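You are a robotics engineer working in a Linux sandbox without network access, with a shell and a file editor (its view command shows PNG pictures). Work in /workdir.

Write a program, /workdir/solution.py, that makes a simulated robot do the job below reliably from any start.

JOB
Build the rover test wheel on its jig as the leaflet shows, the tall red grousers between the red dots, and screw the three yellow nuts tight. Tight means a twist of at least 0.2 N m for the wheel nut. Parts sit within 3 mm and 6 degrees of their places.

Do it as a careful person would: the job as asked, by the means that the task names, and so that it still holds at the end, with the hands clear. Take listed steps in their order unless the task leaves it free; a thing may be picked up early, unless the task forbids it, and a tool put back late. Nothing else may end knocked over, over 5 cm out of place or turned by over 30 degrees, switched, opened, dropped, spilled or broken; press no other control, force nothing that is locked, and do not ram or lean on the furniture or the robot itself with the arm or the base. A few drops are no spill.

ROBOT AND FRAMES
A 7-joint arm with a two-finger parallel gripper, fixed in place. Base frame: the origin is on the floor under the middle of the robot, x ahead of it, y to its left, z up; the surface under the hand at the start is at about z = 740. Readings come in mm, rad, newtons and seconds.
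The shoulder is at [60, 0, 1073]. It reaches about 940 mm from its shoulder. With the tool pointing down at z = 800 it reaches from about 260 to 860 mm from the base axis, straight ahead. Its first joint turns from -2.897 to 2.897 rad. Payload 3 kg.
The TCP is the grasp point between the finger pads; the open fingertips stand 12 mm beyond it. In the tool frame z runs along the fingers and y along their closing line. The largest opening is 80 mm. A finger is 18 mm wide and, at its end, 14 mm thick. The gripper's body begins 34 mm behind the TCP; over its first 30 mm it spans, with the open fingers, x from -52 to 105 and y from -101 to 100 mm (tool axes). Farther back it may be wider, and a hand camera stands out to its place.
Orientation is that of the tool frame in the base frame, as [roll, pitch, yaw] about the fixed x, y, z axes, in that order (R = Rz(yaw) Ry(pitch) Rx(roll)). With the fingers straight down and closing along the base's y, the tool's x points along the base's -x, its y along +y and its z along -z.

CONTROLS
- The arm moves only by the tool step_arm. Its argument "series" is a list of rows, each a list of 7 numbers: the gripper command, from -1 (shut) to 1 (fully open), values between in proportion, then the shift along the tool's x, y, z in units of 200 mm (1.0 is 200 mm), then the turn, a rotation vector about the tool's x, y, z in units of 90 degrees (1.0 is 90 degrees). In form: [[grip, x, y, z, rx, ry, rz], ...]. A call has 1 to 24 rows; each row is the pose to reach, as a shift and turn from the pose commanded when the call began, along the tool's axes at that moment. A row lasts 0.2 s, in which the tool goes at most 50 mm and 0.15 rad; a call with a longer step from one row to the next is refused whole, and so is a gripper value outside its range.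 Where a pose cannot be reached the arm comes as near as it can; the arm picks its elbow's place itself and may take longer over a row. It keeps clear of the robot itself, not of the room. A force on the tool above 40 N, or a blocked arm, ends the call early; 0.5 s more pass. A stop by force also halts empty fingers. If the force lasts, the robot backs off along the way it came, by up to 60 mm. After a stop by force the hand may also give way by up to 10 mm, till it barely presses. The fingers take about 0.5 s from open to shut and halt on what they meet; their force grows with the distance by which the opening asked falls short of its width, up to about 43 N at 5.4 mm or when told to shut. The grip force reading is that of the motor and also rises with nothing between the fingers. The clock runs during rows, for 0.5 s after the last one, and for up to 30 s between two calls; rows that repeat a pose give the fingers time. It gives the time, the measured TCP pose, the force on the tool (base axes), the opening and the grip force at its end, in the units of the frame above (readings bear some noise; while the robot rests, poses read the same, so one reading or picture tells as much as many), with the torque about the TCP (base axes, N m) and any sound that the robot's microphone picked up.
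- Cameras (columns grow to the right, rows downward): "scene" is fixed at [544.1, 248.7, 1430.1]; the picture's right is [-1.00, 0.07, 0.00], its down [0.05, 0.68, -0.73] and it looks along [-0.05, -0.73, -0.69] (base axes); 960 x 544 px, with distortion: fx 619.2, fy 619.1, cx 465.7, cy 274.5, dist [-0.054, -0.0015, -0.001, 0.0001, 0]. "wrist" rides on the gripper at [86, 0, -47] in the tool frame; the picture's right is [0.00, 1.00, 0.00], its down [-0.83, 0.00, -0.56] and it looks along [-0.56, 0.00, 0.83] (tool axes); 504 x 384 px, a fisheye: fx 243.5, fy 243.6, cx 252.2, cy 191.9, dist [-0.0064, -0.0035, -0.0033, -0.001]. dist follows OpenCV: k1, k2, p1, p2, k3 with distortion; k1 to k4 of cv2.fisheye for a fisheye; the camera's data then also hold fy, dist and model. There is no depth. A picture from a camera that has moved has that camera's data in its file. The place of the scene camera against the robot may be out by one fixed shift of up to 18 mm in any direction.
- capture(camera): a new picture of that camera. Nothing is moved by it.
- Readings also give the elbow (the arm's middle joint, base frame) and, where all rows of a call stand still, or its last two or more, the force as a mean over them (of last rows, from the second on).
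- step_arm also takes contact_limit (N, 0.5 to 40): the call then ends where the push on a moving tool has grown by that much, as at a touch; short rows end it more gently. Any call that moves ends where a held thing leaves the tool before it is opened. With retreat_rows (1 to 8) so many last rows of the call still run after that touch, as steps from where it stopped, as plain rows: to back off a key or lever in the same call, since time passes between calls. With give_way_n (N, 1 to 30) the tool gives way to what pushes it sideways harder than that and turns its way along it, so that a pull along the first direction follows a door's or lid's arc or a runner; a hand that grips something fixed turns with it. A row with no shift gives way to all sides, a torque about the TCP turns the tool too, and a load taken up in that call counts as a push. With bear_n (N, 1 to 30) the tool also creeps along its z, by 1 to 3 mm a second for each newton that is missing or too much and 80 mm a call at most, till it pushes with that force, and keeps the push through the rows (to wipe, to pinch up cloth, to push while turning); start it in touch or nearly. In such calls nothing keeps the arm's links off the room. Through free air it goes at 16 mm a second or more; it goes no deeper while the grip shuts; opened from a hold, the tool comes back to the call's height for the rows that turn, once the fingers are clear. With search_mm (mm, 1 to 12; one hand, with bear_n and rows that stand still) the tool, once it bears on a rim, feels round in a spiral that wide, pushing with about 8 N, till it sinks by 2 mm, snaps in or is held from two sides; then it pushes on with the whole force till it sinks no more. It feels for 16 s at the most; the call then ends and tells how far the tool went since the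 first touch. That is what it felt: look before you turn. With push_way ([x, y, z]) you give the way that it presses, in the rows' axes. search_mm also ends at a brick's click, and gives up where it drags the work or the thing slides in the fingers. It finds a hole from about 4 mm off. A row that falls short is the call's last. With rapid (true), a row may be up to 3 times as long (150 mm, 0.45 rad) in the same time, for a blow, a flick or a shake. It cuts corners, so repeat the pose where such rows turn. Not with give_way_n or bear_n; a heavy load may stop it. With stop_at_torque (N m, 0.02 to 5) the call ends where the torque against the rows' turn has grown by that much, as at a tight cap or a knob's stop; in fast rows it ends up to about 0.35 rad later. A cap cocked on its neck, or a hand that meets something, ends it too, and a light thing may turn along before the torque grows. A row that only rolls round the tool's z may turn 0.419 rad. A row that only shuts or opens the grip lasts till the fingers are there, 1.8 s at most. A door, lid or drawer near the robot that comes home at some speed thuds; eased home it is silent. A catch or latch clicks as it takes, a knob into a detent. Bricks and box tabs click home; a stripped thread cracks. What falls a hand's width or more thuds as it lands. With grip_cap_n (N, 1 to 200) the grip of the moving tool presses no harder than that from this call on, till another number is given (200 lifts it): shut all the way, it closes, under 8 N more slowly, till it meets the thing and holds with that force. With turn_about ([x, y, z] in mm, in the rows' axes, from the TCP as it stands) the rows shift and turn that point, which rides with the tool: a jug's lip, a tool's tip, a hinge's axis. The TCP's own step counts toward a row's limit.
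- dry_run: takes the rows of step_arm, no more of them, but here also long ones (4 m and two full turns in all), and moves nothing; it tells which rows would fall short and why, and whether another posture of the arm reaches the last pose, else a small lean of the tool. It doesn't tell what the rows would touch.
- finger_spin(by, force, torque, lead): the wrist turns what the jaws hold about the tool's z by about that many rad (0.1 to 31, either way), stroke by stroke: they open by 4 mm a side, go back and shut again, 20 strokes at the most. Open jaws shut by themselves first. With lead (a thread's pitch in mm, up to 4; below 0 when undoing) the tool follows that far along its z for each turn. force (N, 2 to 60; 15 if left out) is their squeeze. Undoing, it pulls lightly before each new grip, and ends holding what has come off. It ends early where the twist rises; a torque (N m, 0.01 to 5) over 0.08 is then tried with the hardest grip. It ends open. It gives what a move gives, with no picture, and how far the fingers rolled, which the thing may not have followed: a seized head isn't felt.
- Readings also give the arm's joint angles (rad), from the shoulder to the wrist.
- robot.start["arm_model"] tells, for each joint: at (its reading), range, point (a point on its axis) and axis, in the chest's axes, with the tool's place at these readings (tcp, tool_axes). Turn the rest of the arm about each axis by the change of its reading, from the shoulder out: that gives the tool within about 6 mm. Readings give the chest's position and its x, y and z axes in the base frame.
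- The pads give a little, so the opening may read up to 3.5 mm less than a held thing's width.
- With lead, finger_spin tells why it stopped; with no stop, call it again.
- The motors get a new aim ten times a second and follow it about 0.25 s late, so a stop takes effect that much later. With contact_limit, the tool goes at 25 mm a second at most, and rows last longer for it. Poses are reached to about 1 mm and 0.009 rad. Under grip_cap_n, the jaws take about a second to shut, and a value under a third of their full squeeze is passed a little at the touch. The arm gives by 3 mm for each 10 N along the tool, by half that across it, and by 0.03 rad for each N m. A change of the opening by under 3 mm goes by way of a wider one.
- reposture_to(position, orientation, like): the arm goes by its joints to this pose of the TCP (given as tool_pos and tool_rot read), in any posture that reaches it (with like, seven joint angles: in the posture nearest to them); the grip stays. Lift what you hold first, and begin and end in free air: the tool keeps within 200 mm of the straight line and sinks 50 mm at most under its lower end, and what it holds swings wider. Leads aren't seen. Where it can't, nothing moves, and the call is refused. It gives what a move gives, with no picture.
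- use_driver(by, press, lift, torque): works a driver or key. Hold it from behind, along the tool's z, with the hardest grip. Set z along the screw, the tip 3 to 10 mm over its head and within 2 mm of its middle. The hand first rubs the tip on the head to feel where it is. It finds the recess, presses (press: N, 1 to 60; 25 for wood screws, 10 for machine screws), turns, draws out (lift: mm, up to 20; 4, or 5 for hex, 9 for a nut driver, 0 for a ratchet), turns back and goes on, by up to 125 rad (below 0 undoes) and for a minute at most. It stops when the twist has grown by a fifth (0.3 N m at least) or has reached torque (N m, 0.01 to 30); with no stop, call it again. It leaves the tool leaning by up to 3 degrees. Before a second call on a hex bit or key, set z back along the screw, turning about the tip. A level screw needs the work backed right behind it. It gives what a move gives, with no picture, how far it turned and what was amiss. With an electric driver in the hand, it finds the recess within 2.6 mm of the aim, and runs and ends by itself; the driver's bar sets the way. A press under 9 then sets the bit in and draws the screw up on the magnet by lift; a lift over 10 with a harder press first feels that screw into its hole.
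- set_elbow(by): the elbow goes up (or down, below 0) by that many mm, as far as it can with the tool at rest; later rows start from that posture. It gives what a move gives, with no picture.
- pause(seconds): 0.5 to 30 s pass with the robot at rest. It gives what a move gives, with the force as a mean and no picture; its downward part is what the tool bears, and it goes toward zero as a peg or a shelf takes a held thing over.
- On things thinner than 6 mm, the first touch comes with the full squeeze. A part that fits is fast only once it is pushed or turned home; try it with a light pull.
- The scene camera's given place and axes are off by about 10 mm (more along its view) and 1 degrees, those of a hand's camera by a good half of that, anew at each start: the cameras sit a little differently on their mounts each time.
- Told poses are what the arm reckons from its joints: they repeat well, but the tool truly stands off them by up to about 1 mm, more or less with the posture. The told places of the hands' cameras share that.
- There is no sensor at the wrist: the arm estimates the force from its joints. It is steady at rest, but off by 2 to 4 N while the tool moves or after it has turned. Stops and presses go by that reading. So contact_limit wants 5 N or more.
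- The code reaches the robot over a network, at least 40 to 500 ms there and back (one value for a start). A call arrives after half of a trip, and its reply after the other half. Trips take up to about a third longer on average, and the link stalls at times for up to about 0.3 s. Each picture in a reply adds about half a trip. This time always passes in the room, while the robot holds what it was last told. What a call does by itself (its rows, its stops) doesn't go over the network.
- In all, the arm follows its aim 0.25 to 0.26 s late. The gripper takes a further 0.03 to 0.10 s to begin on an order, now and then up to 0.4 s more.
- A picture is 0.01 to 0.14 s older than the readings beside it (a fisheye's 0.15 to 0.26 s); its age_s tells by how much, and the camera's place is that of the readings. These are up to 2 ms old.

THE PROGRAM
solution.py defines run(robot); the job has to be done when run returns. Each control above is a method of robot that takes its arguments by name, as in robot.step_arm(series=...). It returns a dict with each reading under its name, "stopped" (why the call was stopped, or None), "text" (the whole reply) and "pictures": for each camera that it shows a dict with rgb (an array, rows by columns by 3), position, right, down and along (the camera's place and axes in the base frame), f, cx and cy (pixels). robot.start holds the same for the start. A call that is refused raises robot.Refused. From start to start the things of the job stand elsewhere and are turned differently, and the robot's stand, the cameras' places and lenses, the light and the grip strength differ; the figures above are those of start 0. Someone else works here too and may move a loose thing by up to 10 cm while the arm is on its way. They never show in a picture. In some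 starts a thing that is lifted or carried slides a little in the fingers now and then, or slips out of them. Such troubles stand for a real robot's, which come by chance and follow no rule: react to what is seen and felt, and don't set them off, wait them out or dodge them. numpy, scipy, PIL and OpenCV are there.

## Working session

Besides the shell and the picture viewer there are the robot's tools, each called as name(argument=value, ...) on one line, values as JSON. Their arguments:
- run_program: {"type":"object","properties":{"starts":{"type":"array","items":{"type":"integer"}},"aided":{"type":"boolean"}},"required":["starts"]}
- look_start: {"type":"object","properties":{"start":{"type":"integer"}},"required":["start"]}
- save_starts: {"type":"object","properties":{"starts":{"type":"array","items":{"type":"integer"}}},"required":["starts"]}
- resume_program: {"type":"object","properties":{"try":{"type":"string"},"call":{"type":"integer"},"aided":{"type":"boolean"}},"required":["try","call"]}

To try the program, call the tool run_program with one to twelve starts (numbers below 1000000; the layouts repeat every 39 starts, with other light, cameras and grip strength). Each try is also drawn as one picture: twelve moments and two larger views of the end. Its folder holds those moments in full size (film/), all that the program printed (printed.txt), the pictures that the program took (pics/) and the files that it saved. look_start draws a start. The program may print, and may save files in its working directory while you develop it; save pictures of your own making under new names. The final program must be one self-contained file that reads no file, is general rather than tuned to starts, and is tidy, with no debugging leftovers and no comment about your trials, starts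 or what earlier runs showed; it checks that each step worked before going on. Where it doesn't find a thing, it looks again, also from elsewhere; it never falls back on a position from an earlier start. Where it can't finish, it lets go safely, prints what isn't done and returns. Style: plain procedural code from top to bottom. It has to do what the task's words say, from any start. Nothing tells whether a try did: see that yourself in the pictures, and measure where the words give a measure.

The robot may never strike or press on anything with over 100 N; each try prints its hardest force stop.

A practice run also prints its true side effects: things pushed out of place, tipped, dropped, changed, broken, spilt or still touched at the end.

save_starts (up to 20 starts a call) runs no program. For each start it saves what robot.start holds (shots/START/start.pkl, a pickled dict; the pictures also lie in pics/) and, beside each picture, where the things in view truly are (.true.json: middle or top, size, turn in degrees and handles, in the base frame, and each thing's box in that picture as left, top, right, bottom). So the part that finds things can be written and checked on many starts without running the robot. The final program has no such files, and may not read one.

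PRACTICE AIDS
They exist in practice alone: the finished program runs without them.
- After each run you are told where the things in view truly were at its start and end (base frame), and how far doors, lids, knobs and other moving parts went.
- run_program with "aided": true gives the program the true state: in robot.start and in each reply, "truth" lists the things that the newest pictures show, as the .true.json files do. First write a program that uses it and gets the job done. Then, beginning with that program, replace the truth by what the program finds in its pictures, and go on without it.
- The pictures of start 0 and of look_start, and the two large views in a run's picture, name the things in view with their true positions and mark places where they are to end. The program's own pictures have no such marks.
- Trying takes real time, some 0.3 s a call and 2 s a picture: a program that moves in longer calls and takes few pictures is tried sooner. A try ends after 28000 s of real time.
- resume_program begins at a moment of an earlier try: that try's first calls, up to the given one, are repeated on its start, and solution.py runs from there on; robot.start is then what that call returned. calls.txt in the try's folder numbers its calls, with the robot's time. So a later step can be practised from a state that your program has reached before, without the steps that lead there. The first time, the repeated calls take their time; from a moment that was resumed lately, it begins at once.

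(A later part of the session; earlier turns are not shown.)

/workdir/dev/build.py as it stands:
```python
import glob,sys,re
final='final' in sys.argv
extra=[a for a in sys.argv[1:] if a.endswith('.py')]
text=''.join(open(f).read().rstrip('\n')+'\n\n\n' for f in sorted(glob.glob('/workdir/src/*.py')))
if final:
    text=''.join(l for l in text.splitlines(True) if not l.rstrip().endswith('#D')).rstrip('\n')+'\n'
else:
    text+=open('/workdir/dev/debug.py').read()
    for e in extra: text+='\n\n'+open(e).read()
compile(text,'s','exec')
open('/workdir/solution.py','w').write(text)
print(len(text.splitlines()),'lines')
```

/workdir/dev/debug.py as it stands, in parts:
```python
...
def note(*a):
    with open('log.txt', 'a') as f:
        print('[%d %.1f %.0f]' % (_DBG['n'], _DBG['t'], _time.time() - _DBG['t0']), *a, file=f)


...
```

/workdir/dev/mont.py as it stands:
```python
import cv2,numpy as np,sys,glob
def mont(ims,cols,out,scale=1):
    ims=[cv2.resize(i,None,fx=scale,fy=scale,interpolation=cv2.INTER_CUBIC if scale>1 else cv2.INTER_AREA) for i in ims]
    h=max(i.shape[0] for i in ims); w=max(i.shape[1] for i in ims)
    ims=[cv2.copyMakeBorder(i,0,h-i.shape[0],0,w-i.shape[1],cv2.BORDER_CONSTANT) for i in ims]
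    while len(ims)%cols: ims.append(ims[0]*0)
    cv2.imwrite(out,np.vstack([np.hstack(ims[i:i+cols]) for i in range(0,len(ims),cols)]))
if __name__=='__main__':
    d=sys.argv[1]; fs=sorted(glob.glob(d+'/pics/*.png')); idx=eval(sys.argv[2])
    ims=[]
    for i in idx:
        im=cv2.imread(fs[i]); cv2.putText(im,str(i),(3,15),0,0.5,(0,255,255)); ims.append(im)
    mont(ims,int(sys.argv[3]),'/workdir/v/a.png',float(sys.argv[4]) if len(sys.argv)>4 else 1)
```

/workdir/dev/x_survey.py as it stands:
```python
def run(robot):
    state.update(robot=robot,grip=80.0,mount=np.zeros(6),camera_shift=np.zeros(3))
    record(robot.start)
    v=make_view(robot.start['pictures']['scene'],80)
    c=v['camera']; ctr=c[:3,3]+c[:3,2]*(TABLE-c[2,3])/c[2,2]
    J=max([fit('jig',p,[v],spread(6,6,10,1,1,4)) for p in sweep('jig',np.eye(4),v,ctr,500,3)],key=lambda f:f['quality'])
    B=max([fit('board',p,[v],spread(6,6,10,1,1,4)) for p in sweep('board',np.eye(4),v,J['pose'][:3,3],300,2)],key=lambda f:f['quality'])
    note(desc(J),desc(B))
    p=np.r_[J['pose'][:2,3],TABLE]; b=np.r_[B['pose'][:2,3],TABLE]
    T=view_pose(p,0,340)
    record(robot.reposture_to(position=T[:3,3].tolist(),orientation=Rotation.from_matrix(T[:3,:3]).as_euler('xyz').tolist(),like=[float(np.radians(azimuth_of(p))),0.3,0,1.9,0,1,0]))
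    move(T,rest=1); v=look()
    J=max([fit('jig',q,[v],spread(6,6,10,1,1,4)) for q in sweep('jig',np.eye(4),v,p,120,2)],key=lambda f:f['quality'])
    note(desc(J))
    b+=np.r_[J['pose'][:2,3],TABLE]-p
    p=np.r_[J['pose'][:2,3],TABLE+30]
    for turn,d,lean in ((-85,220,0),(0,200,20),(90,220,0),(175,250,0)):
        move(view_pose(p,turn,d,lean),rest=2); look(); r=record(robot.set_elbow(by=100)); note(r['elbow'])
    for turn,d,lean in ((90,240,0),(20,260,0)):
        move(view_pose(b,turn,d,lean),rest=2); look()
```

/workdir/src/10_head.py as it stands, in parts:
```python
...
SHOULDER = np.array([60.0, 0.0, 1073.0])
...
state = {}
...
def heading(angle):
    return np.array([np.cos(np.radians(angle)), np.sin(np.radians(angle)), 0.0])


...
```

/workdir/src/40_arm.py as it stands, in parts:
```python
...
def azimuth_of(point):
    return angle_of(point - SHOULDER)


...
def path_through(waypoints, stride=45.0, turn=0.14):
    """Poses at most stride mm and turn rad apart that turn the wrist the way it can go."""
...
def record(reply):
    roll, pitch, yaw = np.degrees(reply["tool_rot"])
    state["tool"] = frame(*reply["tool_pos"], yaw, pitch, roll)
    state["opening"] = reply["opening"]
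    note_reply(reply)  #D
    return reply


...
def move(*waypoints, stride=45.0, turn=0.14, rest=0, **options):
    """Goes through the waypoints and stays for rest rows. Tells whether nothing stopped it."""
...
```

run_program(starts=[14,32])

```text
start 14: the program crashed; ended at 1 s after 1 calls; force stops 0; side effects: none; picture: runs/011_start14/film.png
truly, at the start (base frame, mm): hub flange middle [58.0, 559.0, 752.0], turned 120.0 degrees; slotted rim middle [-96.0, 606.0, 765.0], turned -5.0 degrees; tall grouser middle [270.0, 559.0, 768.0], turned 83.0 degrees; low grouser middle [217.0, 560.0, 768.0], turned 83.0 degrees; low grouser middle [320.0, 548.0, 768.0], turned 83.0 degrees; tall grouser middle [329.0, 620.0, 768.0], turned 83.0 degrees; low grouser middle [225.0, 627.0, 768.0], turned 83.0 degrees; low grouser middle [277.0, 620.0, 768.0], turned 83.0 degrees; tall grouser middle [234.0, 699.0, 768.0], turned 83.0 degrees; low grouser middle [285.0, 687.0, 768.0], turned 83.0 degrees; low grouser middle [337.0, 681.0, 768.0], turned 83.0 degrees; keeper disc middle [-74.0, 783.0, 748.0], turned -164.0 degrees; wheel nut middle [210.0, 476.0, 759.0], turned -144.0 degrees; wheel nut middle [267.0, 472.0, 759.0], turned 140.0 degrees; wheel nut middle [315.0, 477.0, 759.0], turned 173.0 degrees
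truly, at the end (base frame, mm): hub flange middle [58.0, 559.0, 752.0], turned 120.0 degrees; slotted rim middle [-96.0, 606.0, 765.0], turned -5.0 degrees; tall grouser middle [270.0, 559.0, 768.0], turned 83.0 degrees; low grouser middle [217.0, 560.0, 768.0], turned 83.0 degrees; low grouser middle [320.0, 548.0, 768.0], turned 83.0 degrees; tall grouser middle [329.0, 620.0, 768.0], turned 83.0 degrees; low grouser middle [225.0, 627.0, 768.0], turned 83.0 degrees; low grouser middle [277.0, 620.0, 768.0], turned 83.0 degrees; tall grouser middle [234.0, 699.0, 768.0], turned 83.0 degrees; low grouser middle [285.0, 687.0, 768.0], turned 83.0 degrees; low grouser middle [337.0, 681.0, 768.0], turned 83.0 degrees; keeper disc middle [-74.0, 783.0, 748.0], turned -164.0 degrees; wheel nut middle [210.0, 476.0, 759.0], turned -144.0 degrees; wheel nut middle [267.0, 472.0, 759.0], turned 140.0 degrees; wheel nut middle [315.0, 477.0, 759.0], turned 173.0 degrees
Traceback (most recent call last):
  File "solution.py", line 653, in run
    record(robot.reposture_to(position=T[:3,3].tolist(),orientation=Rotation.from_matrix(T[:3,:3]).as_euler('xyz').tolist(),like=[float(np.radians(azimuth_of(p))),0.3,0,1.9,0,1,0]))
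           ~~~~~~~~~~~~~~~~~~^^^^^^^^^^^^^^^^^^^^^^^^^^^^^^^^^^^^^^^^^^^^^^^^^^^^^^^^^^^^^^^^^^^^^^^^^^^^^^^^^^^^^^^^^^^^^^^^^^^^^^^^^^^^^^^^^^^^^^^^^^^^^^^^^^^^^^^^^^^^^^^^^^^^^^^
Refused: it found no way there; nothing moved

start 32: the program crashed; ended at 1 s after 1 calls; force stops 0; side effects: none; picture: runs/011_start32/film.png
truly, at the start (base frame, mm): hub flange middle [55.0, 774.0, 752.0], turned 90.0 degrees; slotted rim middle [-119.0, 455.0, 765.0], turned -13.0 degrees; tall grouser middle [217.0, 574.0, 768.0], turned 87.0 degrees; low grouser middle [164.0, 571.0, 768.0], turned 87.0 degrees; low grouser middle [268.0, 566.0, 768.0], turned 87.0 degrees; tall grouser middle [272.0, 638.0, 768.0], turned 87.0 degrees; low grouser middle [167.0, 638.0, 768.0], turned 87.0 degrees; low grouser middle [219.0, 635.0, 768.0], turned 87.0 degrees; tall grouser middle [171.0, 710.0, 768.0], turned 87.0 degrees; low grouser middle [222.0, 702.0, 768.0], turned 87.0 degrees; low grouser middle [274.0, 700.0, 768.0], turned 87.0 degrees; keeper disc middle [-235.0, 712.0, 748.0], turned 134.0 degrees; wheel nut middle [158.0, 500.0, 759.0], turned 177.0 degrees; wheel nut middle [215.0, 509.0, 759.0], turned 111.0 degrees; wheel nut middle [268.0, 495.0, 759.0], turned 177.0 degrees
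truly, at the end (base frame, mm): hub flange middle [55.0, 774.0, 752.0], turned 90.0 degrees; slotted rim middle [-119.0, 455.0, 765.0], turned -13.0 degrees; tall grouser middle [217.0, 574.0, 768.0], turned 87.0 degrees; low grouser middle [164.0, 571.0, 768.0], turned 87.0 degrees; low grouser middle [268.0, 566.0, 768.0], turned 87.0 degrees; tall grouser middle [272.0, 638.0, 768.0], turned 87.0 degrees; low grouser middle [167.0, 638.0, 768.0], turned 87.0 degrees; low grouser middle [219.0, 635.0, 768.0], turned 87.0 degrees; tall grouser middle [171.0, 710.0, 768.0], turned 87.0 degrees; low grouser middle [222.0, 702.0, 768.0], turned 87.0 degrees; low grouser middle [274.0, 700.0, 768.0], turned 87.0 degrees; keeper disc middle [-235.0, 712.0, 748.0], turned 134.0 degrees; wheel nut middle [158.0, 500.0, 759.0], turned 177.0 degrees; wheel nut middle [215.0, 509.0, 759.0], turned 111.0 degrees; wheel nut middle [268.0, 495.0, 759.0], turned 177.0 degrees
Traceback (most recent call last):
  File "solution.py", line 653, in run
    record(robot.reposture_to(position=T[:3,3].tolist(),orientation=Rotation.from_matrix(T[:3,:3]).as_euler('xyz').tolist(),like=[float(np.radians(azimuth_of(p))),0.3,0,1.9,0,1,0]))
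           ~~~~~~~~~~~~~~~~~~^^^^^^^^^^^^^^^^^^^^^^^^^^^^^^^^^^^^^^^^^^^^^^^^^^^^^^^^^^^^^^^^^^^^^^^^^^^^^^^^^^^^^^^^^^^^^^^^^^^^^^^^^^^^^^^^^^^^^^^^^^^^^^^^^^^^^^^^^^^^^^^^^^^^^^^
Refused: it found no way there; nothing moved
```

```bash
cd /workdir && for s in 14 32; do echo $s; cut -c1-240 runs/011_start$s/log.txt; done
```

```text
14
[0 0.0 0]     . [-161.6, 339.6, 1093.0] F [0.0, 0.0, 0.0] op 80.0 0.0 q [ 1.1 -0.8  0.9  2.4  0.6  1.3  1.6]  
[0 0.0 1] jig [ 72.49 680.09 790.2 ] yaw -89.1 tilt 0.8 q 0.57 board [261.83 583.23 739.9 ] yaw 84.0 tilt 0.6 q 0.67
32
[0 0.0 0]     . [-223.8, 344.4, 1072.3] F [0.0, 0.0, 0.0] op 80.0 0.1 q [ 1.1 -0.7  1.1  2.4  0.6  1.2  1.8]  
[0 0.0 1] jig [-13.74 655.99 782.24] yaw -89.3 tilt 0.9 q 0.56 board [218.91 624.68 731.51] yaw 88.1 tilt 1.2 q 0.44
```

```bash
cd /workdir && python3 - <<'E'
s=open('dev/x_survey.py').read()
a=s.index("    record(robot.reposture_to"); b=s.index("    move(T,rest=1)")
s=s[:a]+"""    note(robot.start['elbow'])
    for k in range(2):
        r=record(robot.set_elbow(by=200)); note(r['elbow'])
    for k,P in enumerate(path_through([state['tool'],T],100,0.5)):
        move(P); r=record(robot.set_elbow(by=200)); note(r['elbow'])
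"""+s[b:]
open('dev/x_survey.py','w').write(s)
E
python3 dev/build.py dev/x_survey.py
```

```text
666 lines
```

run_program(starts=[14])

```text
start 14: the program ran to its end; ended at 23 s after 28 calls; force stops 0; side effects: none; picture: runs/012_start14/film.png
truly, at the start (base frame, mm): hub flange middle [58.0, 559.0, 752.0], turned 120.0 degrees; slotted rim middle [-96.0, 606.0, 765.0], turned -5.0 degrees; tall grouser middle [270.0, 559.0, 768.0], turned 83.0 degrees; low grouser middle [217.0, 560.0, 768.0], turned 83.0 degrees; low grouser middle [320.0, 548.0, 768.0], turned 83.0 degrees; tall grouser middle [329.0, 620.0, 768.0], turned 83.0 degrees; low grouser middle [225.0, 627.0, 768.0], turned 83.0 degrees; low grouser middle [277.0, 620.0, 768.0], turned 83.0 degrees; tall grouser middle [234.0, 699.0, 768.0], turned 83.0 degrees; low grouser middle [285.0, 687.0, 768.0], turned 83.0 degrees; low grouser middle [337.0, 681.0, 768.0], turned 83.0 degrees; keeper disc middle [-74.0, 783.0, 748.0], turned -164.0 degrees; wheel nut middle [210.0, 476.0, 759.0], turned -144.0 degrees; wheel nut middle [267.0, 472.0, 759.0], turned 140.0 degrees; wheel nut middle [315.0, 477.0, 759.0], turned 173.0 degrees
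truly, at the end (base frame, mm): hub flange middle [58.0, 559.0, 752.0], turned 120.0 degrees; slotted rim middle [-96.0, 606.0, 765.0], turned -5.0 degrees; tall grouser middle [270.0, 559.0, 768.0], turned 83.0 degrees; low grouser middle [217.0, 560.0, 768.0], turned 83.0 degrees; low grouser middle [320.0, 548.0, 768.0], turned 83.0 degrees; tall grouser middle [329.0, 620.0, 768.0], turned 83.0 degrees; low grouser middle [225.0, 627.0, 768.0], turned 83.0 degrees; low grouser middle [277.0, 620.0, 768.0], turned 83.0 degrees; tall grouser middle [234.0, 699.0, 768.0], turned 83.0 degrees; low grouser middle [285.0, 687.0, 768.0], turned 83.0 degrees; low grouser middle [337.0, 681.0, 768.0], turned 83.0 degrees; keeper disc middle [-74.0, 783.0, 748.0], turned -164.0 degrees; wheel nut middle [210.0, 476.0, 759.0], turned -144.0 degrees; wheel nut middle [267.0, 472.0, 759.0], turned 140.0 degrees; wheel nut middle [315.0, 477.0, 759.0], turned 173.0 degrees; parts board middle [273.0, 588.0, 748.0], turned -7.0 degrees
```

```bash
cd /workdir && for s in 14; do echo $s; cut -c1-240 runs/012_start$s/log.txt; done
```

```text
14
[0 0.0 0]     . [-161.6, 339.6, 1093.0] F [0.0, 0.0, 0.0] op 80.0 0.0 q [ 1.1 -0.8  0.9  2.4  0.6  1.3  1.6]  
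[0 0.0 1] jig [ 72.49 680.09 790.2 ] yaw -89.1 tilt 0.8 q 0.57 board [261.83 583.23 739.9 ] yaw 84.0 tilt 0.6 q 0.67
[0 0.0 1] [-80.9, -132.1, 1335.9]
[1 2.1 3]     . [-161.7, 339.7, 1093.0] F [-0.3, 0.1, 1.1] op 80.0 0.0 q [ 1.2 -0.7  0.8  2.4  0.5  1.3  1.7]  {'out of reach, approached as far as the arm can': 'row 1'}
[1 2.1 3] [-56.9, -126.1, 1350.9]
[2 3.0 3]     . [-161.6, 339.6, 1093.0] F [-0.7, -0.4, 1.5] op 80.0 0.1 q [ 1.2 -0.7  0.8  2.4  0.5  1.3  1.7]  {'out of reach, approached as far as the arm can': 'row 1'}
[2 3.0 3] [-56.9, -126.1, 1350.9]
[3 5.2 4]     . [-103.5, 414.2, 1072.3] F [-0.7, -0.3, 2.1] op 80.0 0.0 q [ 0.4 -1.2  1.1  2.3  1.   1.7  0.7]  
[4 6.1 5]     . [-103.3, 414.2, 1072.2] F [-0.4, -1.1, 2.2] op 80.0 0.0 q [ 0.4 -1.2  1.1  2.3  1.   1.7  0.7]  {'out of reach, approached as far as the arm can': 'row 1'}
[4 6.1 5] [-236.1, -39.8, 1206.0]
[5 7.9 6]     . [-45.1, 488.8, 1051.0] F [0.4, -1.5, 2.1] op 80.0 0.0 q [ 0.  -1.4  1.2  2.1  1.2  1.8  0.2]  
[6 8.8 7]     . [-45.2, 488.5, 1051.1] F [-0.4, -1.0, 1.7] op 80.0 0.1 q [ 0.  -1.4  1.2  2.1  1.2  1.8  0.2]  {'out of reach, approached as far as the arm can': 'row 1'}
[6 8.8 7] [-250.3, 73.0, 1144.1]
[7 9.7 7]     . [-18.6, 521.3, 1041.4] F [-0.7, 0.4, 2.5] op 80.0 0.1 q [-0.1 -1.4  1.3  2.1  1.2  1.7 -0. ]  {'out of reach, approached as far as the arm can': "row 2 (row 2: the arm would meet the robot's body; short by 22.0 mm and 0.087 
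[8 10.6 8]     . [-18.9, 521.2, 1041.4] F [0.4, 0.1, 2.8] op 80.0 0.1 q [-0.1 -1.4  1.3  2.1  1.2  1.7 -0. ]  {'out of reach, approached as far as the arm can': 'row 1'}
[8 10.6 8] [-237.0, 108.2, 1156.0]
[9 11.4 9]     . [-18.9, 521.2, 1041.4] F [0.6, 0.4, 2.9] op 80.0 0.0 q [-0.1 -1.4  1.3  2.1  1.2  1.7 -0. ]  {'out of reach, approached as far as the arm can': "row 1 (row 1: the arm would meet the robot's body; short by 30.0 mm and 0.122 
[10 12.3 9]     . [-18.9, 521.2, 1041.4] F [0.5, 0.7, 2.7] op 80.0 0.1 q [-0.1 -1.4  1.3  2.1  1.2  1.7 -0. ]  {'out of reach, approached as far as the arm can': 'row 1'}
[10 12.3 9] [-237.0, 108.2, 1156.0]
[11 13.1 10]     . [-18.9, 521.2, 1041.4] F [0.5, 0.8, 2.5] op 80.0 0.0 q [-0.1 -1.4  1.3  2.1  1.2  1.7 -0. ]  {'out of reach, approached as far as the arm can': "row 1 (row 1: the arm would meet the robot's body; short by 30.0 mm and 0.12
[12 13.1 11] jig [ 81.76 690.57 791.4 ] yaw -179.4 tilt 0.9 q 0.48
[13 14.4 11]     . [-18.9, 521.2, 1041.4] F [0.4, 0.7, 2.4] op 80.0 0.1 q [-0.1 -1.4  1.3  2.1  1.2  1.7 -0. ]  {'out of reach, approached as far as the arm can': "row 1 (row 1: the arm would meet the robot's body; short by 33.0 mm and 0.12
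[15 15.4 13]     . [-18.9, 521.2, 1041.4] F [0.3, 0.1, 2.5] op 80.0 0.2 q [-0.1 -1.4  1.3  2.1  1.2  1.7 -0. ]  {'out of reach, approached as far as the arm can': 'row 1'}
[15 15.4 13] [-237.0, 108.2, 1156.0]
[16 16.2 14]     . [-18.9, 521.2, 1041.4] F [0.5, 0.0, 2.4] op 80.0 0.0 q [-0.1 -1.4  1.3  2.1  1.2  1.7 -0. ]  {'out of reach, approached as far as the arm can': "row 1 (row 1: the arm would meet the robot's body; short by 37.0 mm and 0.10
[18 17.3 15]     . [-18.9, 521.2, 1041.4] F [0.0, -0.1, 2.1] op 80.0 0.0 q [-0.1 -1.4  1.3  2.1  1.2  1.7 -0. ]  {'out of reach, approached as far as the arm can': 'row 1'}
[18 17.3 15] [-237.0, 108.2, 1156.0]
[19 18.1 17]     . [-19.1, 522.2, 1041.1] F [-0.6, -0.4, 1.8] op 80.0 0.1 q [-0.1 -1.4  1.3  2.1  1.2  1.7 -0. ]  {'out of reach, approached as far as the arm can': "row 1 (row 1: the arm would meet the robot's body; short by 13.0 mm and 0.
[21 19.1 18]     . [-19.1, 522.2, 1041.1] F [-0.3, -0.6, 1.8] op 80.0 0.0 q [-0.1 -1.4  1.3  2.1  1.2  1.7 -0. ]  {'out of reach, approached as far as the arm can': 'row 1'}
[21 19.1 18] [-237.0, 108.0, 1157.0]
[22 19.9 21]     . [-19.1, 522.2, 1041.1] F [-0.2, -0.3, 1.9] op 80.0 0.0 q [-0.1 -1.4  1.3  2.1  1.2  1.7 -0. ]  {'out of reach, approached as far as the arm can': "row 1 (row 1: the arm would meet the robot's body; short by 8.0 mm and 0.1
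[24 21.0 23]     . [-19.1, 522.2, 1041.1] F [-0.2, -0.3, 2.0] op 80.0 0.0 q [-0.1 -1.4  1.3  2.1  1.2  1.7 -0. ]  {'out of reach, approached as far as the arm can': 'row 1'}
[24 21.0 23] [-237.0, 108.0, 1157.0]
[25 21.8 24]     . [-19.1, 522.2, 1041.1] F [-0.2, -0.5, 2.0] op 80.0 0.1 q [-0.1 -1.4  1.3  2.1  1.2  1.7 -0. ]  {'out of reach, approached as far as the arm can': "row 1 (row 1: the arm would meet the robot's body; short by 23.0 mm and 0.
[27 22.8 26]     . [-19.1, 522.2, 1041.1] F [-0.1, -0.7, 2.3] op 80.0 0.0 q [-0.1 -1.4  1.3  2.1  1.2  1.7 -0. ]  {'out of reach, approached as far as the arm can': "row 1 (row 1: the arm would meet the robot's body; short by 39.0 mm and 0.
```

View /workdir/runs/012_start14/film.png

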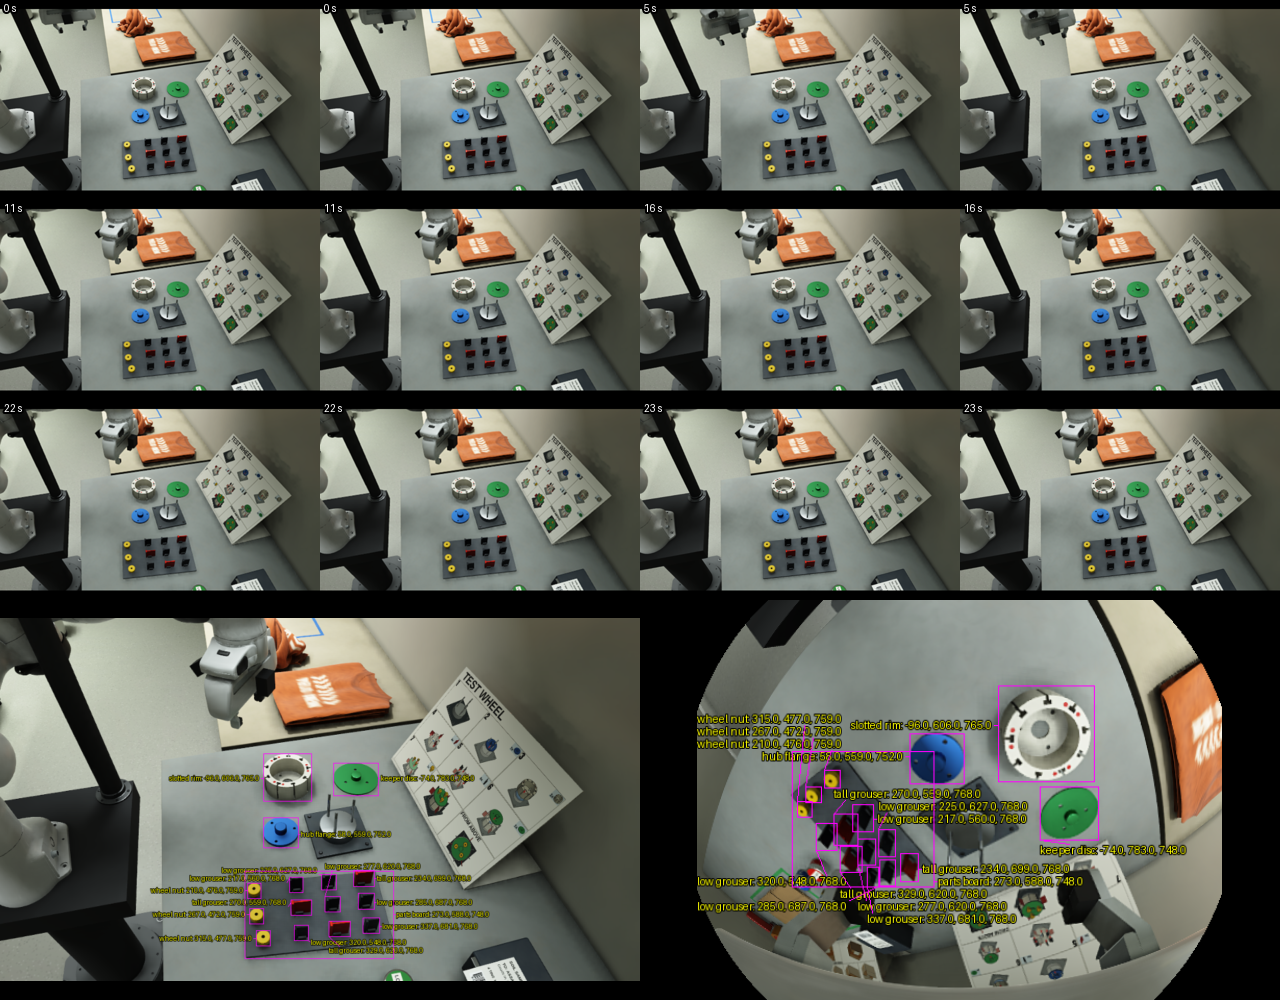

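```bash
cd /workdir && python3 -c "
import pickle,json,numpy as np
for i in range(0,40):
    s=pickle.load(open(f'shots/{i}/start.pkl','rb'))
    p=np.array(s['tool_pos'])-[60,0,0]
    T=json.load(open(f'shots/{i}/pics/000_scene.true.json'))['things']
    az=[np.degrees(np.arctan2(t['centre'][1],t['centre'][0]-60)) for t in T if t['name']!='sample tin']
    r=[np.hypot(t['centre'][1],t['centre'][0]-60) for t in T if t['name']!='sample tin']
    print(i,np.round(s['joint angles'],1),'r',round(np.hypot(*p[:2])),'az',round(np.degrees(np.arctan2(p[1],p[0]))),'things az',round(min(az)),round(max(az)),'r',round(min(r)),round(max(r)),'cam',s['pictures']['scene']['position'].round())
"
```

```text
0 [-0.1 -0.4 -0.4  2.4 -0.2  1.2 -0.4] r 431 az -34 things az -64 -20 r 408 734 cam [ 544.  249. 1430.]
1 [ 1.1 -0.1  0.   2.2  0.   1.1  1.1] r 513 az 61 things az 21 60 r 384 820 cam [ 572. -148. 1495.]
2 [ 0.2 -0.3  0.   2.5  0.   0.9  0.2] r 427 az 14 things az 24 66 r 472 778 cam [-211.  577. 1382.]
3 [ 1.5 -0.   0.   2.2  0.   0.9  1.5] r 516 az 86 things az 72 116 r 485 771 cam [-412.   87. 1553.]
4 [ 0.5 -0.3  0.   2.5  0.   1.   0.5] r 431 az 28 things az -22 30 r 377 735 cam [ 174. -244. 1544.]
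5 [ 1.3 -0.3  0.1  2.3  0.   1.2  1.4] r 456 az 82 things az 52 98 r 568 809 cam [-400.  414. 1415.]
6 [-0.3 -0.5 -0.2  2.6 -0.1  1.1 -0.5] r 388 az -31 things az -30 21 r 393 719 cam [ 337.  656. 1402.]
7 [ 0.8 -0.2  0.   2.2  0.   1.2  0.8] r 485 az 46 things az -4 40 r 419 805 cam [ 177. -564. 1679.]
8 [ 1.3 -0.3 -0.3  2.3 -0.1  1.1  1.1] r 451 az 58 things az 28 65 r 510 840 cam [-174.  770. 1316.]
9 [ 0.6 -0.4  0.   2.5  0.   1.1  0.6] r 415 az 35 things az 29 75 r 522 788 cam [-125.  705. 1480.]
10 [ 2.1  0.1 -0.2  2.1  0.   1.   1.9] r 565 az 108 things az 72 108 r 456 777 cam [ 419.  358. 1549.]
11 [ 0.1 -0.3 -0.5  2.2 -0.1  1.2 -0.3] r 483 az -23 things az -23 36 r 467 723 cam [  95.  815. 1686.]
12 [ 0.1 -0.2  0.   2.3  0.   1.1  0.1] r 486 az 5 things az 11 57 r 455 829 cam [  -2.  595. 1485.]
13 [ 0.  -0.2 -0.1  2.3 -0.   1.  -0.1] r 481 az -6 things az 24 65 r 508 836 cam [ -14.  696. 1635.]
14 [ 1.1 -0.8  0.9  2.4  0.6  1.3  1.6] r 406 az 123 things az 62 104 r 499 794 cam [ 662.  484. 1508.]
15 [ 0.3 -0.6  0.   2.5  0.   1.2  0.3] r 362 az 16 things az 21 65 r 505 858 cam [ 776. -482. 1594.]
16 [ 0.8 -0.   0.   2.2  0.   0.9  0.8] r 518 az 48 things az 40 76 r 542 799 cam [-464.  678. 1692.]
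17 [ 0.7 -0.4  0.   2.5  0.   1.   0.7] r 413 az 42 things az 3 44 r 475 769 cam [ 314. -301. 1322.]
18 [1.3 0.  0.  2.2 0.  1.  1.3] r 540 az 74 things az 26 82 r 471 883 cam [ 504. -491. 1633.]
19 [-0.2 -0.3 -0.   2.4 -0.   1.1 -0.2] r 444 az -11 things az -19 23 r 432 725 cam [ 372.  500. 1518.]
20 [ 0.4 -0.3 -0.9  2.3 -0.3  1.  -0.3] r 473 az -31 things az 2 42 r 415 840 cam [ 287.  714. 1584.]
21 [-1.2 -0.6 -0.   2.5 -0.   1.2 -1.2] r 376 az -67 things az -78 -40 r 383 812 cam [-164. -598. 1485.]
22 [ 0.6 -0.3  0.   2.4  0.   1.   0.7] r 436 az 38 things az 24 67 r 504 788 cam [-159.  663. 1415.]
23 [ 1.1 -0.4  0.   2.6  0.   0.9  1.1] r 412 az 62 things az 53 96 r 448 770 cam [-730.  214. 1506.]
24 [-0.3 -0.5 -0.5  2.5 -0.3  1.1 -0.6] r 396 az -49 things az -17 24 r 475 819 cam [ 322.  561. 1621.]
25 [ 1.2 -0.1  0.3  2.   0.   1.2  1.5] r 526 az 87 things az 26 76 r 472 794 cam [ 584.  -90. 1426.]
26 [ 0.8 -0.1  0.   2.2  0.   1.   0.8] r 509 az 45 things az 64 111 r 450 769 cam [-777.  145. 1652.]
27 [ 0.9 -0.3  0.   2.3  0.   1.2  0.9] r 446 az 52 things az 30 82 r 511 778 cam [ 394.  -76. 1537.]
28 [ 0.7 -0.3  0.   2.5  0.   1.   0.7] r 439 az 41 things az 70 114 r 473 775 cam [-474.  151. 1486.]
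29 [ 0.4 -0.6 -0.   2.7 -0.   1.1  0.4] r 355 az 21 things az -35 18 r 419 718 cam [ 375. -593. 1454.]
30 [-0.1 -0.4 -0.   2.6 -0.   1.  -0.1] r 404 az -7 things az -28 31 r 421 686 cam [ 305.  534. 1496.]
31 [ 1.3 -0.2  0.   2.3  0.   1.1  1.3] r 466 az 72 things az 14 65 r 395 792 cam [ 817. -131. 1411.]
32 [ 1.1 -0.7  1.1  2.4  0.6  1.2  1.8] r 446 az 129 things az 67 113 r 489 774 cam [ 579.  488. 1437.]
33 [ 0.9 -0.4  0.8  2.4  0.3  1.   1.5] r 451 az 101 things az 52 102 r 473 778 cam [ 556.  344. 1594.]
34 [ 1.4 -0.5  0.   2.6  0.   1.   1.4] r 392 az 79 things az 62 102 r 557 837 cam [-392.  424. 1479.]
35 [ 0.2 -0.3  0.   2.5  0.   1.   0.2] r 426 az 12 things az -27 19 r 418 719 cam [ 416. -473. 1513.]
36 [-1.3 -0.4 -0.   2.4 -0.   1.2 -1.3] r 419 az -74 things az -84 -39 r 567 830 cam [ 649.   52. 1434.]
37 [ 0.9 -0.1  0.   2.2  0.   1.1  0.9] r 522 az 54 things az 50 97 r 483 813 cam [ 962.  296. 1829.]
38 [ 0.9 -0.2  0.   2.1  0.   1.2  0.9] r 507 az 54 things az 67 114 r 461 772 cam [-421.  104. 1463.]
39 [ 0.  -0.3 -0.3  2.5 -0.1  0.9 -0.2] r 427 az -18 things az -64 -20 r 408 734 cam [-136. -328. 1387.]
```

```bash
cd /workdir && python3 - <<'E'
s=open('dev/x_survey.py').read()
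a=s.index("    note(robot.start['elbow'])"); b=s.index("    move(T,rest=1)")
s=s[:a]+"""    P=state['tool'].copy(); P[:3,3]=SHOULDER+620*heading(azimuth_of(p)); P[2,3]=1000
    move(P); r=record(robot.set_elbow(by=200)); note(r['elbow'])
    try:
        r=record(robot.reposture_to(position=T[:3,3].tolist(),orientation=Rotation.from_matrix(T[:3,:3]).as_euler('xyz').tolist(),like=[float(np.radians(azimuth_of(p))),0.3,0,1.9,0,1,0])); note(r['elbow'])
    except robot.Refused as e: note('refused',e)
"""+s[b:]
open('dev/x_survey.py','w').write(s)
E
python3 dev/build.py dev/x_survey.py
```

```text
666 lines
```

run_program(starts=[14,32,20,33])

```text
start 14: the program ran to its end; ended at 16 s after 21 calls; force stops 0; side effects: none; picture: runs/013_start14/film.png
truly, at the start (base frame, mm): hub flange middle [58.0, 559.0, 752.0], turned 120.0 degrees; slotted rim middle [-96.0, 606.0, 765.0], turned -5.0 degrees; tall grouser middle [270.0, 559.0, 768.0], turned 83.0 degrees; low grouser middle [217.0, 560.0, 768.0], turned 83.0 degrees; low grouser middle [320.0, 548.0, 768.0], turned 83.0 degrees; tall grouser middle [329.0, 620.0, 768.0], turned 83.0 degrees; low grouser middle [225.0, 627.0, 768.0], turned 83.0 degrees; low grouser middle [277.0, 620.0, 768.0], turned 83.0 degrees; tall grouser middle [234.0, 699.0, 768.0], turned 83.0 degrees; low grouser middle [285.0, 687.0, 768.0], turned 83.0 degrees; low grouser middle [337.0, 681.0, 768.0], turned 83.0 degrees; keeper disc middle [-74.0, 783.0, 748.0], turned -164.0 degrees; wheel nut middle [210.0, 476.0, 759.0], turned -144.0 degrees; wheel nut middle [267.0, 472.0, 759.0], turned 140.0 degrees; wheel nut middle [315.0, 477.0, 759.0], turned 173.0 degrees
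truly, at the end (base frame, mm): hub flange middle [58.0, 559.0, 752.0], turned 120.0 degrees; slotted rim middle [-96.0, 606.0, 765.0], turned -5.0 degrees; tall grouser middle [270.0, 559.0, 768.0], turned 83.0 degrees; low grouser middle [217.0, 560.0, 768.0], turned 83.0 degrees; low grouser middle [320.0, 548.0, 768.0], turned 83.0 degrees; tall grouser middle [329.0, 620.0, 768.0], turned 83.0 degrees; low grouser middle [225.0, 627.0, 768.0], turned 83.0 degrees; low grouser middle [277.0, 620.0, 768.0], turned 83.0 degrees; tall grouser middle [234.0, 699.0, 768.0], turned 83.0 degrees; low grouser middle [285.0, 687.0, 768.0], turned 83.0 degrees; low grouser middle [337.0, 681.0, 768.0], turned 83.0 degrees; keeper disc middle [-74.0, 783.0, 748.0], turned -164.0 degrees; wheel nut middle [210.0, 476.0, 759.0], turned -144.0 degrees; wheel nut middle [267.0, 472.0, 759.0], turned 140.0 degrees; wheel nut middle [315.0, 477.0, 759.0], turned 173.0 degrees; parts board middle [273.0, 588.0, 748.0], turned -7.0 degrees

start 32: the program ran to its end; ended at 17 s after 21 calls; force stops 0; side effects: none; picture: runs/013_start32/film.png
truly, at the start (base frame, mm): hub flange middle [55.0, 774.0, 752.0], turned 90.0 degrees; slotted rim middle [-119.0, 455.0, 765.0], turned -13.0 degrees; tall grouser middle [217.0, 574.0, 768.0], turned 87.0 degrees; low grouser middle [164.0, 571.0, 768.0], turned 87.0 degrees; low grouser middle [268.0, 566.0, 768.0], turned 87.0 degrees; tall grouser middle [272.0, 638.0, 768.0], turned 87.0 degrees; low grouser middle [167.0, 638.0, 768.0], turned 87.0 degrees; low grouser middle [219.0, 635.0, 768.0], turned 87.0 degrees; tall grouser middle [171.0, 710.0, 768.0], turned 87.0 degrees; low grouser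 middle [222.0, 702.0, 768.0], turned 87.0 degrees; low grouser middle [274.0, 700.0, 768.0], turned 87.0 degrees; keeper disc middle [-235.0, 712.0, 748.0], turned 134.0 degrees; wheel nut middle [158.0, 500.0, 759.0], turned 177.0 degrees; wheel nut middle [215.0, 509.0, 759.0], turned 111.0 degrees; wheel nut middle [268.0, 495.0, 759.0], turned 177.0 degrees
truly, at the end (base frame, mm): hub flange middle [55.0, 774.0, 752.0], turned 90.0 degrees; slotted rim middle [-119.0, 455.0, 765.0], turned -13.0 degrees; tall grouser middle [217.0, 574.0, 768.0], turned 87.0 degrees; low grouser middle [164.0, 571.0, 768.0], turned 87.0 degrees; low grouser middle [268.0, 566.0, 768.0], turned 87.0 degrees; tall grouser middle [272.0, 638.0, 768.0], turned 87.0 degrees; low grouser middle [167.0, 638.0, 768.0], turned 87.0 degrees; low grouser middle [219.0, 635.0, 768.0], turned 87.0 degrees; tall grouser middle [171.0, 710.0, 768.0], turned 87.0 degrees; low grouser middle [222.0, 702.0, 768.0], turned 87.0 degrees; low grouser middle [274.0, 700.0, 768.0], turned 87.0 degrees; keeper disc middle [-235.0, 712.0, 748.0], turned 134.0 degrees; wheel nut middle [158.0, 500.0, 759.0], turned 177.0 degrees; wheel nut middle [215.0, 509.0, 759.0], turned 111.0 degrees; wheel nut middle [268.0, 495.0, 759.0], turned 177.0 degrees; parts board middle [218.0, 602.0, 748.0], turned -3.0 degrees

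start 20: the program ran to its end; ended at 34 s after 21 calls; force stops 0; side effects: none; picture: runs/013_start20/film.png
truly, at the start (base frame, mm): hub flange middle [769.0, 234.0, 752.0], turned 4.0 degrees; slotted rim middle [450.0, 353.0, 765.0], turned 96.0 degrees; tall grouser middle [543.0, 87.0, 768.0], turned 1.0 degrees; low grouser middle [536.0, 139.0, 768.0], turned 1.0 degrees; low grouser middle [538.0, 35.0, 768.0], turned 1.0 degrees; tall grouser middle [611.0, 36.0, 768.0], turned 1.0 degrees; low grouser middle [603.0, 140.0, 768.0], turned 1.0 degrees; low grouser middle [604.0, 88.0, 768.0], turned 1.0 degrees; tall grouser middle [676.0, 142.0, 768.0], turned 1.0 degrees; low grouser middle [671.0, 89.0, 768.0], turned 1.0 degrees; low grouser middle [672.0, 37.0, 768.0], turned 1.0 degrees; keeper disc middle [722.0, 517.0, 748.0], turned -112.0 degrees; wheel nut middle [465.0, 141.0, 759.0], turned 91.0 degrees; wheel nut middle [466.0, 86.0, 759.0], turned 91.0 degrees; wheel nut middle [483.0, 16.0, 759.0], turned 56.0 degrees; sample tin middle [552.0, -143.0, 757.0], turned -102.0 degrees
truly, at the end (base frame, mm): hub flange middle [769.0, 234.0, 752.0], turned 4.0 degrees; slotted rim middle [450.0, 353.0, 765.0], turned 96.0 degrees; tall grouser middle [543.0, 87.0, 768.0], turned 1.0 degrees; low grouser middle [536.0, 139.0, 768.0], turned 1.0 degrees; low grouser middle [538.0, 35.0, 768.0], turned 1.0 degrees; tall grouser middle [611.0, 36.0, 768.0], turned 1.0 degrees; low grouser middle [603.0, 140.0, 768.0], turned 1.0 degrees; low grouser middle [604.0, 88.0, 768.0], turned 1.0 degrees; tall grouser middle [676.0, 142.0, 768.0], turned 1.0 degrees; low grouser middle [671.0, 89.0, 768.0], turned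 1.0 degrees; low grouser middle [672.0, 37.0, 768.0], turned 1.0 degrees; keeper disc middle [722.0, 517.0, 748.0], turned -112.0 degrees; wheel nut middle [465.0, 141.0, 759.0], turned 91.0 degrees; wheel nut middle [466.0, 86.0, 759.0], turned 91.0 degrees; wheel nut middle [483.0, 16.0, 759.0], turned 56.0 degrees; parts board middle [571.0, 88.0, 748.0], turned -89.0 degrees

start 33: the program ran to its end; ended at 34 s after 21 calls; force stops 0; side effects: none; picture: runs/013_start33/film.png
truly, at the start (base frame, mm): hub flange middle [117.0, 776.0, 752.0], turned -105.0 degrees; slotted rim middle [147.0, 465.0, 765.0], turned 69.0 degrees; tall grouser middle [371.0, 537.0, 768.0], turned 85.0 degrees; low grouser middle [319.0, 536.0, 768.0], turned 85.0 degrees; low grouser middle [422.0, 528.0, 768.0], turned 85.0 degrees; tall grouser middle [428.0, 600.0, 768.0], turned 85.0 degrees; low grouser middle [324.0, 603.0, 768.0], turned 85.0 degrees; low grouser middle [376.0, 598.0, 768.0], turned 85.0 degrees; tall grouser middle [330.0, 675.0, 768.0], turned 85.0 degrees; low grouser middle [381.0, 665.0, 768.0], turned 85.0 degrees; low grouser middle [433.0, 661.0, 768.0], turned 85.0 degrees; keeper disc middle [-76.0, 653.0, 748.0], turned -10.0 degrees; wheel nut middle [310.0, 466.0, 759.0], turned 175.0 degrees; wheel nut middle [365.0, 461.0, 759.0], turned 175.0 degrees; wheel nut middle [420.0, 457.0, 759.0], turned 175.0 degrees
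truly, at the end (base frame, mm): hub flange middle [117.0, 776.0, 752.0], turned -105.0 degrees; slotted rim middle [147.0, 465.0, 765.0], turned 69.0 degrees; tall grouser middle [371.0, 537.0, 768.0], turned 85.0 degrees; low grouser middle [319.0, 536.0, 768.0], turned 85.0 degrees; low grouser middle [422.0, 528.0, 768.0], turned 85.0 degrees; tall grouser middle [428.0, 600.0, 768.0], turned 85.0 degrees; low grouser middle [324.0, 603.0, 768.0], turned 85.0 degrees; low grouser middle [376.0, 598.0, 768.0], turned 85.0 degrees; tall grouser middle [330.0, 675.0, 768.0], turned 85.0 degrees; low grouser middle [381.0, 665.0, 768.0], turned 85.0 degrees; low grouser middle [433.0, 661.0, 768.0], turned 85.0 degrees; keeper disc middle [-76.0, 653.0, 748.0], turned -10.0 degrees; wheel nut middle [310.0, 466.0, 759.0], turned 175.0 degrees; wheel nut middle [365.0, 461.0, 759.0], turned 175.0 degrees; wheel nut middle [420.0, 457.0, 759.0], turned 175.0 degrees; parts board middle [373.0, 566.0, 748.0], turned -5.0 degrees
```

```bash
cd /workdir && cut -c1-130 runs/013_start14/log.txt;  for s in 32 20 33; do echo $s; cut -c1-130 runs/013_start$s/log.txt | head -9; done
```

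```text
[0 0.0 0]     . [-161.6, 339.6, 1093.0] F [0.0, 0.0, 0.0] op 80.0 0.0 q [ 1.1 -0.8  0.9  2.4  0.6  1.3  1.6]  
[0 0.0 1] jig [ 72.49 680.09 790.2 ] yaw -89.1 tilt 0.8 q 0.57 board [261.83 583.23 739.9 ] yaw 84.0 tilt 0.6 q 0.67
[1 4.2 5]     . [-12.0, 519.3, 1033.3] F [-1.2, -0.5, 1.1] op 80.0 0.1 q [-0.1 -1.4  1.3  2.1  1.3  1.7  0.9]  {'out of reach, app
[2 5.1 5]     . [-12.0, 519.2, 1033.3] F [-0.8, -0.3, 0.9] op 80.0 0.1 q [-0.1 -1.4  1.3  2.1  1.3  1.7  0.9]  {'out of reach, app
[2 5.1 5] [-237.9, 108.0, 1151.0]
[2 5.1 8] refused it found no way there; nothing moved
[3 6.0 9]     . [-12.0, 519.2, 1033.3] F [-0.8, -0.5, 1.3] op 80.0 0.0 q [-0.1 -1.4  1.3  2.1  1.3  1.7  0.9]  {'out of reach, app
[4 6.0 10] jig [ 84.81 693.24 790.19] yaw -179.6 tilt 1.0 q 0.51
[5 7.3 11]     . [-12.0, 519.2, 1033.3] F [-0.9, -0.2, 1.2] op 80.0 0.0 q [-0.1 -1.4  1.3  2.1  1.3  1.7  0.9]  {'out of reach, ap
[7 8.3 13]     . [-12.0, 519.2, 1033.3] F [-0.9, -0.5, 1.3] op 80.0 0.0 q [-0.1 -1.4  1.3  2.1  1.3  1.7  0.9]  {'out of reach, ap
[7 8.3 13] [-237.9, 108.0, 1151.0]
[8 9.2 14]     . [-12.0, 519.2, 1033.3] F [-0.9, -0.4, 1.2] op 80.0 0.0 q [-0.1 -1.4  1.3  2.1  1.3  1.7  0.9]  {'out of reach, ap
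[10 10.2 15]     . [-12.0, 519.2, 1033.3] F [-0.8, -0.2, 1.1] op 80.0 0.1 q [-0.1 -1.4  1.3  2.1  1.3  1.7  0.9]  {'out of reach, 
[10 10.2 15] [-237.9, 108.0, 1151.0]
[11 11.0 18]     . [-11.4, 520.2, 1033.3] F [0.5, 0.3, 1.8] op 80.0 0.1 q [-0.1 -1.4  1.3  2.1  1.3  1.7  0.9]  {'out of reach, ap
[13 12.1 20]     . [-11.5, 520.2, 1033.3] F [0.4, 0.4, 1.6] op 80.0 0.1 q [-0.1 -1.4  1.3  2.1  1.3  1.7  0.9]  {'out of reach, ap
[13 12.1 20] [-237.8, 108.9, 1152.0]
[14 12.8 23]     . [-11.5, 520.2, 1033.3] F [0.3, 0.8, 1.6] op 80.0 0.2 q [-0.1 -1.4  1.3  2.1  1.3  1.7  0.9]  {'out of reach, ap
[16 13.9 25]     . [-11.5, 520.2, 1033.3] F [0.3, 0.6, 1.6] op 80.0 0.0 q [-0.1 -1.4  1.3  2.1  1.3  1.7  0.9]  {'out of reach, ap
[16 13.9 25] [-237.8, 108.9, 1152.0]
[17 14.7 27]     . [-11.5, 520.2, 1033.3] F [0.3, 0.7, 1.8] op 80.0 0.0 q [-0.1 -1.4  1.3  2.1  1.3  1.7  0.9]  {'out of reach, ap
[19 15.7 29]     . [-11.5, 520.2, 1033.3] F [0.3, 0.1, 1.8] op 80.0 0.0 q [-0.1 -1.4  1.3  2.1  1.3  1.7  0.9]  {'out of reach, ap
32
[0 0.0 0]     . [-223.8, 344.4, 1072.3] F [0.0, 0.0, 0.0] op 80.0 0.1 q [ 1.1 -0.7  1.1  2.4  0.6  1.2  1.8]  
[0 0.0 1] jig [-13.74 655.99 782.24] yaw -89.3 tilt 0.9 q 0.56 board [218.91 624.68 731.51] yaw 88.1 tilt 1.2 q 0.44
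[1 4.5 5]     . [-61.9, 548.3, 1018.0] F [0.3, 0.6, -0.2] op 80.0 0.1 q [-0.1 -1.4  1.3  2.   1.3  1.8  1. ]  {'out of reach, appr
[2 5.5 5]     . [-62.2, 548.1, 1018.2] F [0.4, 1.1, -0.3] op 80.0 0.1 q [-0.1 -1.4  1.3  2.   1.3  1.8  1. ]  {'out of reach, appr
[2 5.5 5] [-239.1, 114.0, 1136.9]
[2 5.5 7] refused it found no way there; nothing moved
[3 6.4 9]     . [-62.2, 548.1, 1018.2] F [0.4, 0.9, -0.2] op 80.0 0.0 q [-0.1 -1.4  1.3  2.   1.3  1.8  1. ]  {'out of reach, appr
[4 6.4 10] jig [-17.12 631.45 793.33] yaw 179.6 tilt 0.6 q 0.54
[5 7.8 11]     . [-62.2, 548.1, 1018.3] F [0.3, 0.9, -0.1] op 80.0 0.0 q [-0.1 -1.4  1.3  2.   1.3  1.8  1. ]  {'out of reach, app
20
[0 0.0 0]     . [463.6, -246.2, 1049.9] F [0.0, 0.0, 0.0] op 80.1 0.1 q [ 0.4 -0.3 -0.9  2.3 -0.3  1.  -0.3]  
[0 0.0 1] jig [633.04 305.72 772.48] yaw 89.9 tilt 0.4 q 0.54 board [564.03  85.46 727.88] yaw 0.7 tilt 1.0 q 0.60
[1 4.3 5]     . [606.0, 292.5, 1000.2] F [-0.5, -0.2, -1.7] op 80.1 0.0 q [ 0.8  0.3 -0.3  1.9  0.1  1.   0.4]  
[2 5.3 5]     . [605.8, 292.4, 999.9] F [0.1, 0.2, -1.8] op 80.1 0.0 q [ 0.8  0.3 -0.3  1.9  0.1  1.   0.4]  {'out of reach, appro
[2 5.3 5] [195.8, 100.9, 1353.0]
[3 6.7 7]     . [596.5, 286.7, 1008.6] F [1.0, 0.3, -0.1] op 80.1 0.0 q [ 0.5  0.2 -0.1  1.9  0.   1.  -0. ]  
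[3 6.7 7] [195.0, 75.9, 1360.2]
[4 7.7 8]     . [596.4, 286.7, 1008.6] F [0.9, 0.9, -0.1] op 80.1 0.1 q [ 0.5  0.2 -0.1  1.9  0.   1.  -0. ]  
[5 7.7 10] jig [632.34 309.39 795.09] yaw -179.6 tilt 0.2 q 0.57
33
[0 0.0 0]     . [-23.1, 443.3, 1045.7] F [0.0, 0.0, 0.0] op 80.1 0.0 q [ 0.9 -0.4  0.8  2.4  0.3  1.   1.5]  
[0 0.0 1] jig [171.23 631.56 774.51] yaw 179.9 tilt 0.4 q 0.54 board [360.73 559.67 727.7 ] yaw 85.3 tilt 0.4 q 0.47
[1 2.9 4]     . [168.4, 611.0, 999.9] F [-0.8, -0.7, -0.1] op 80.1 0.0 q [ 0.7  0.4  0.7  1.9 -0.3  1.   1.6]  
[2 4.2 4]     . [167.7, 610.6, 999.9] F [1.4, -1.0, 0.1] op 80.1 0.1 q [ 1.   0.3  0.4  1.9 -0.1  1.   1.5]  {'out of reach, appro
[2 4.2 4] [121.1, 159.9, 1351.0]
[3 7.0 7]     . [164.6, 590.5, 1008.4] F [-0.2, -1.3, 1.4] op 80.1 0.2 q [ 1.4  0.2 -0.   2.   0.   1.  -0. ]  
[3 7.0 7] [85.0, 146.0, 1364.0]
[4 8.0 8]     . [163.6, 591.1, 1008.3] F [0.0, -0.9, 0.8] op 80.1 0.1 q [ 1.4  0.2 -0.   2.   0.   1.  -0. ]  
[5 8.0 10] jig [191.23 639.99 779.2 ] yaw -90.5 tilt 0.3 q 0.53
```

```bash
cd /workdir/dev && python3 -c "
from mont import *
mont([cv2.imread(f'../shots/{i}/pics/000_scene.png') for i in (14,32,3,33,26,38)]+[cv2.imread(sorted(glob.glob(f'../runs/013_start{i}/pics/*_scene.png'))[-1]) for i in (14,32)],2,'/workdir/v/a.png',1)
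"; ls ../runs/013_start14/film
```

```text
00_0s.png
01_0s.png
02_5s.png
03_5s.png
04_5s.png
05_10s.png
06_10s.png
07_16s.png
08_16s.png
09_16s.png
10_16s.png
11_16s.png
```

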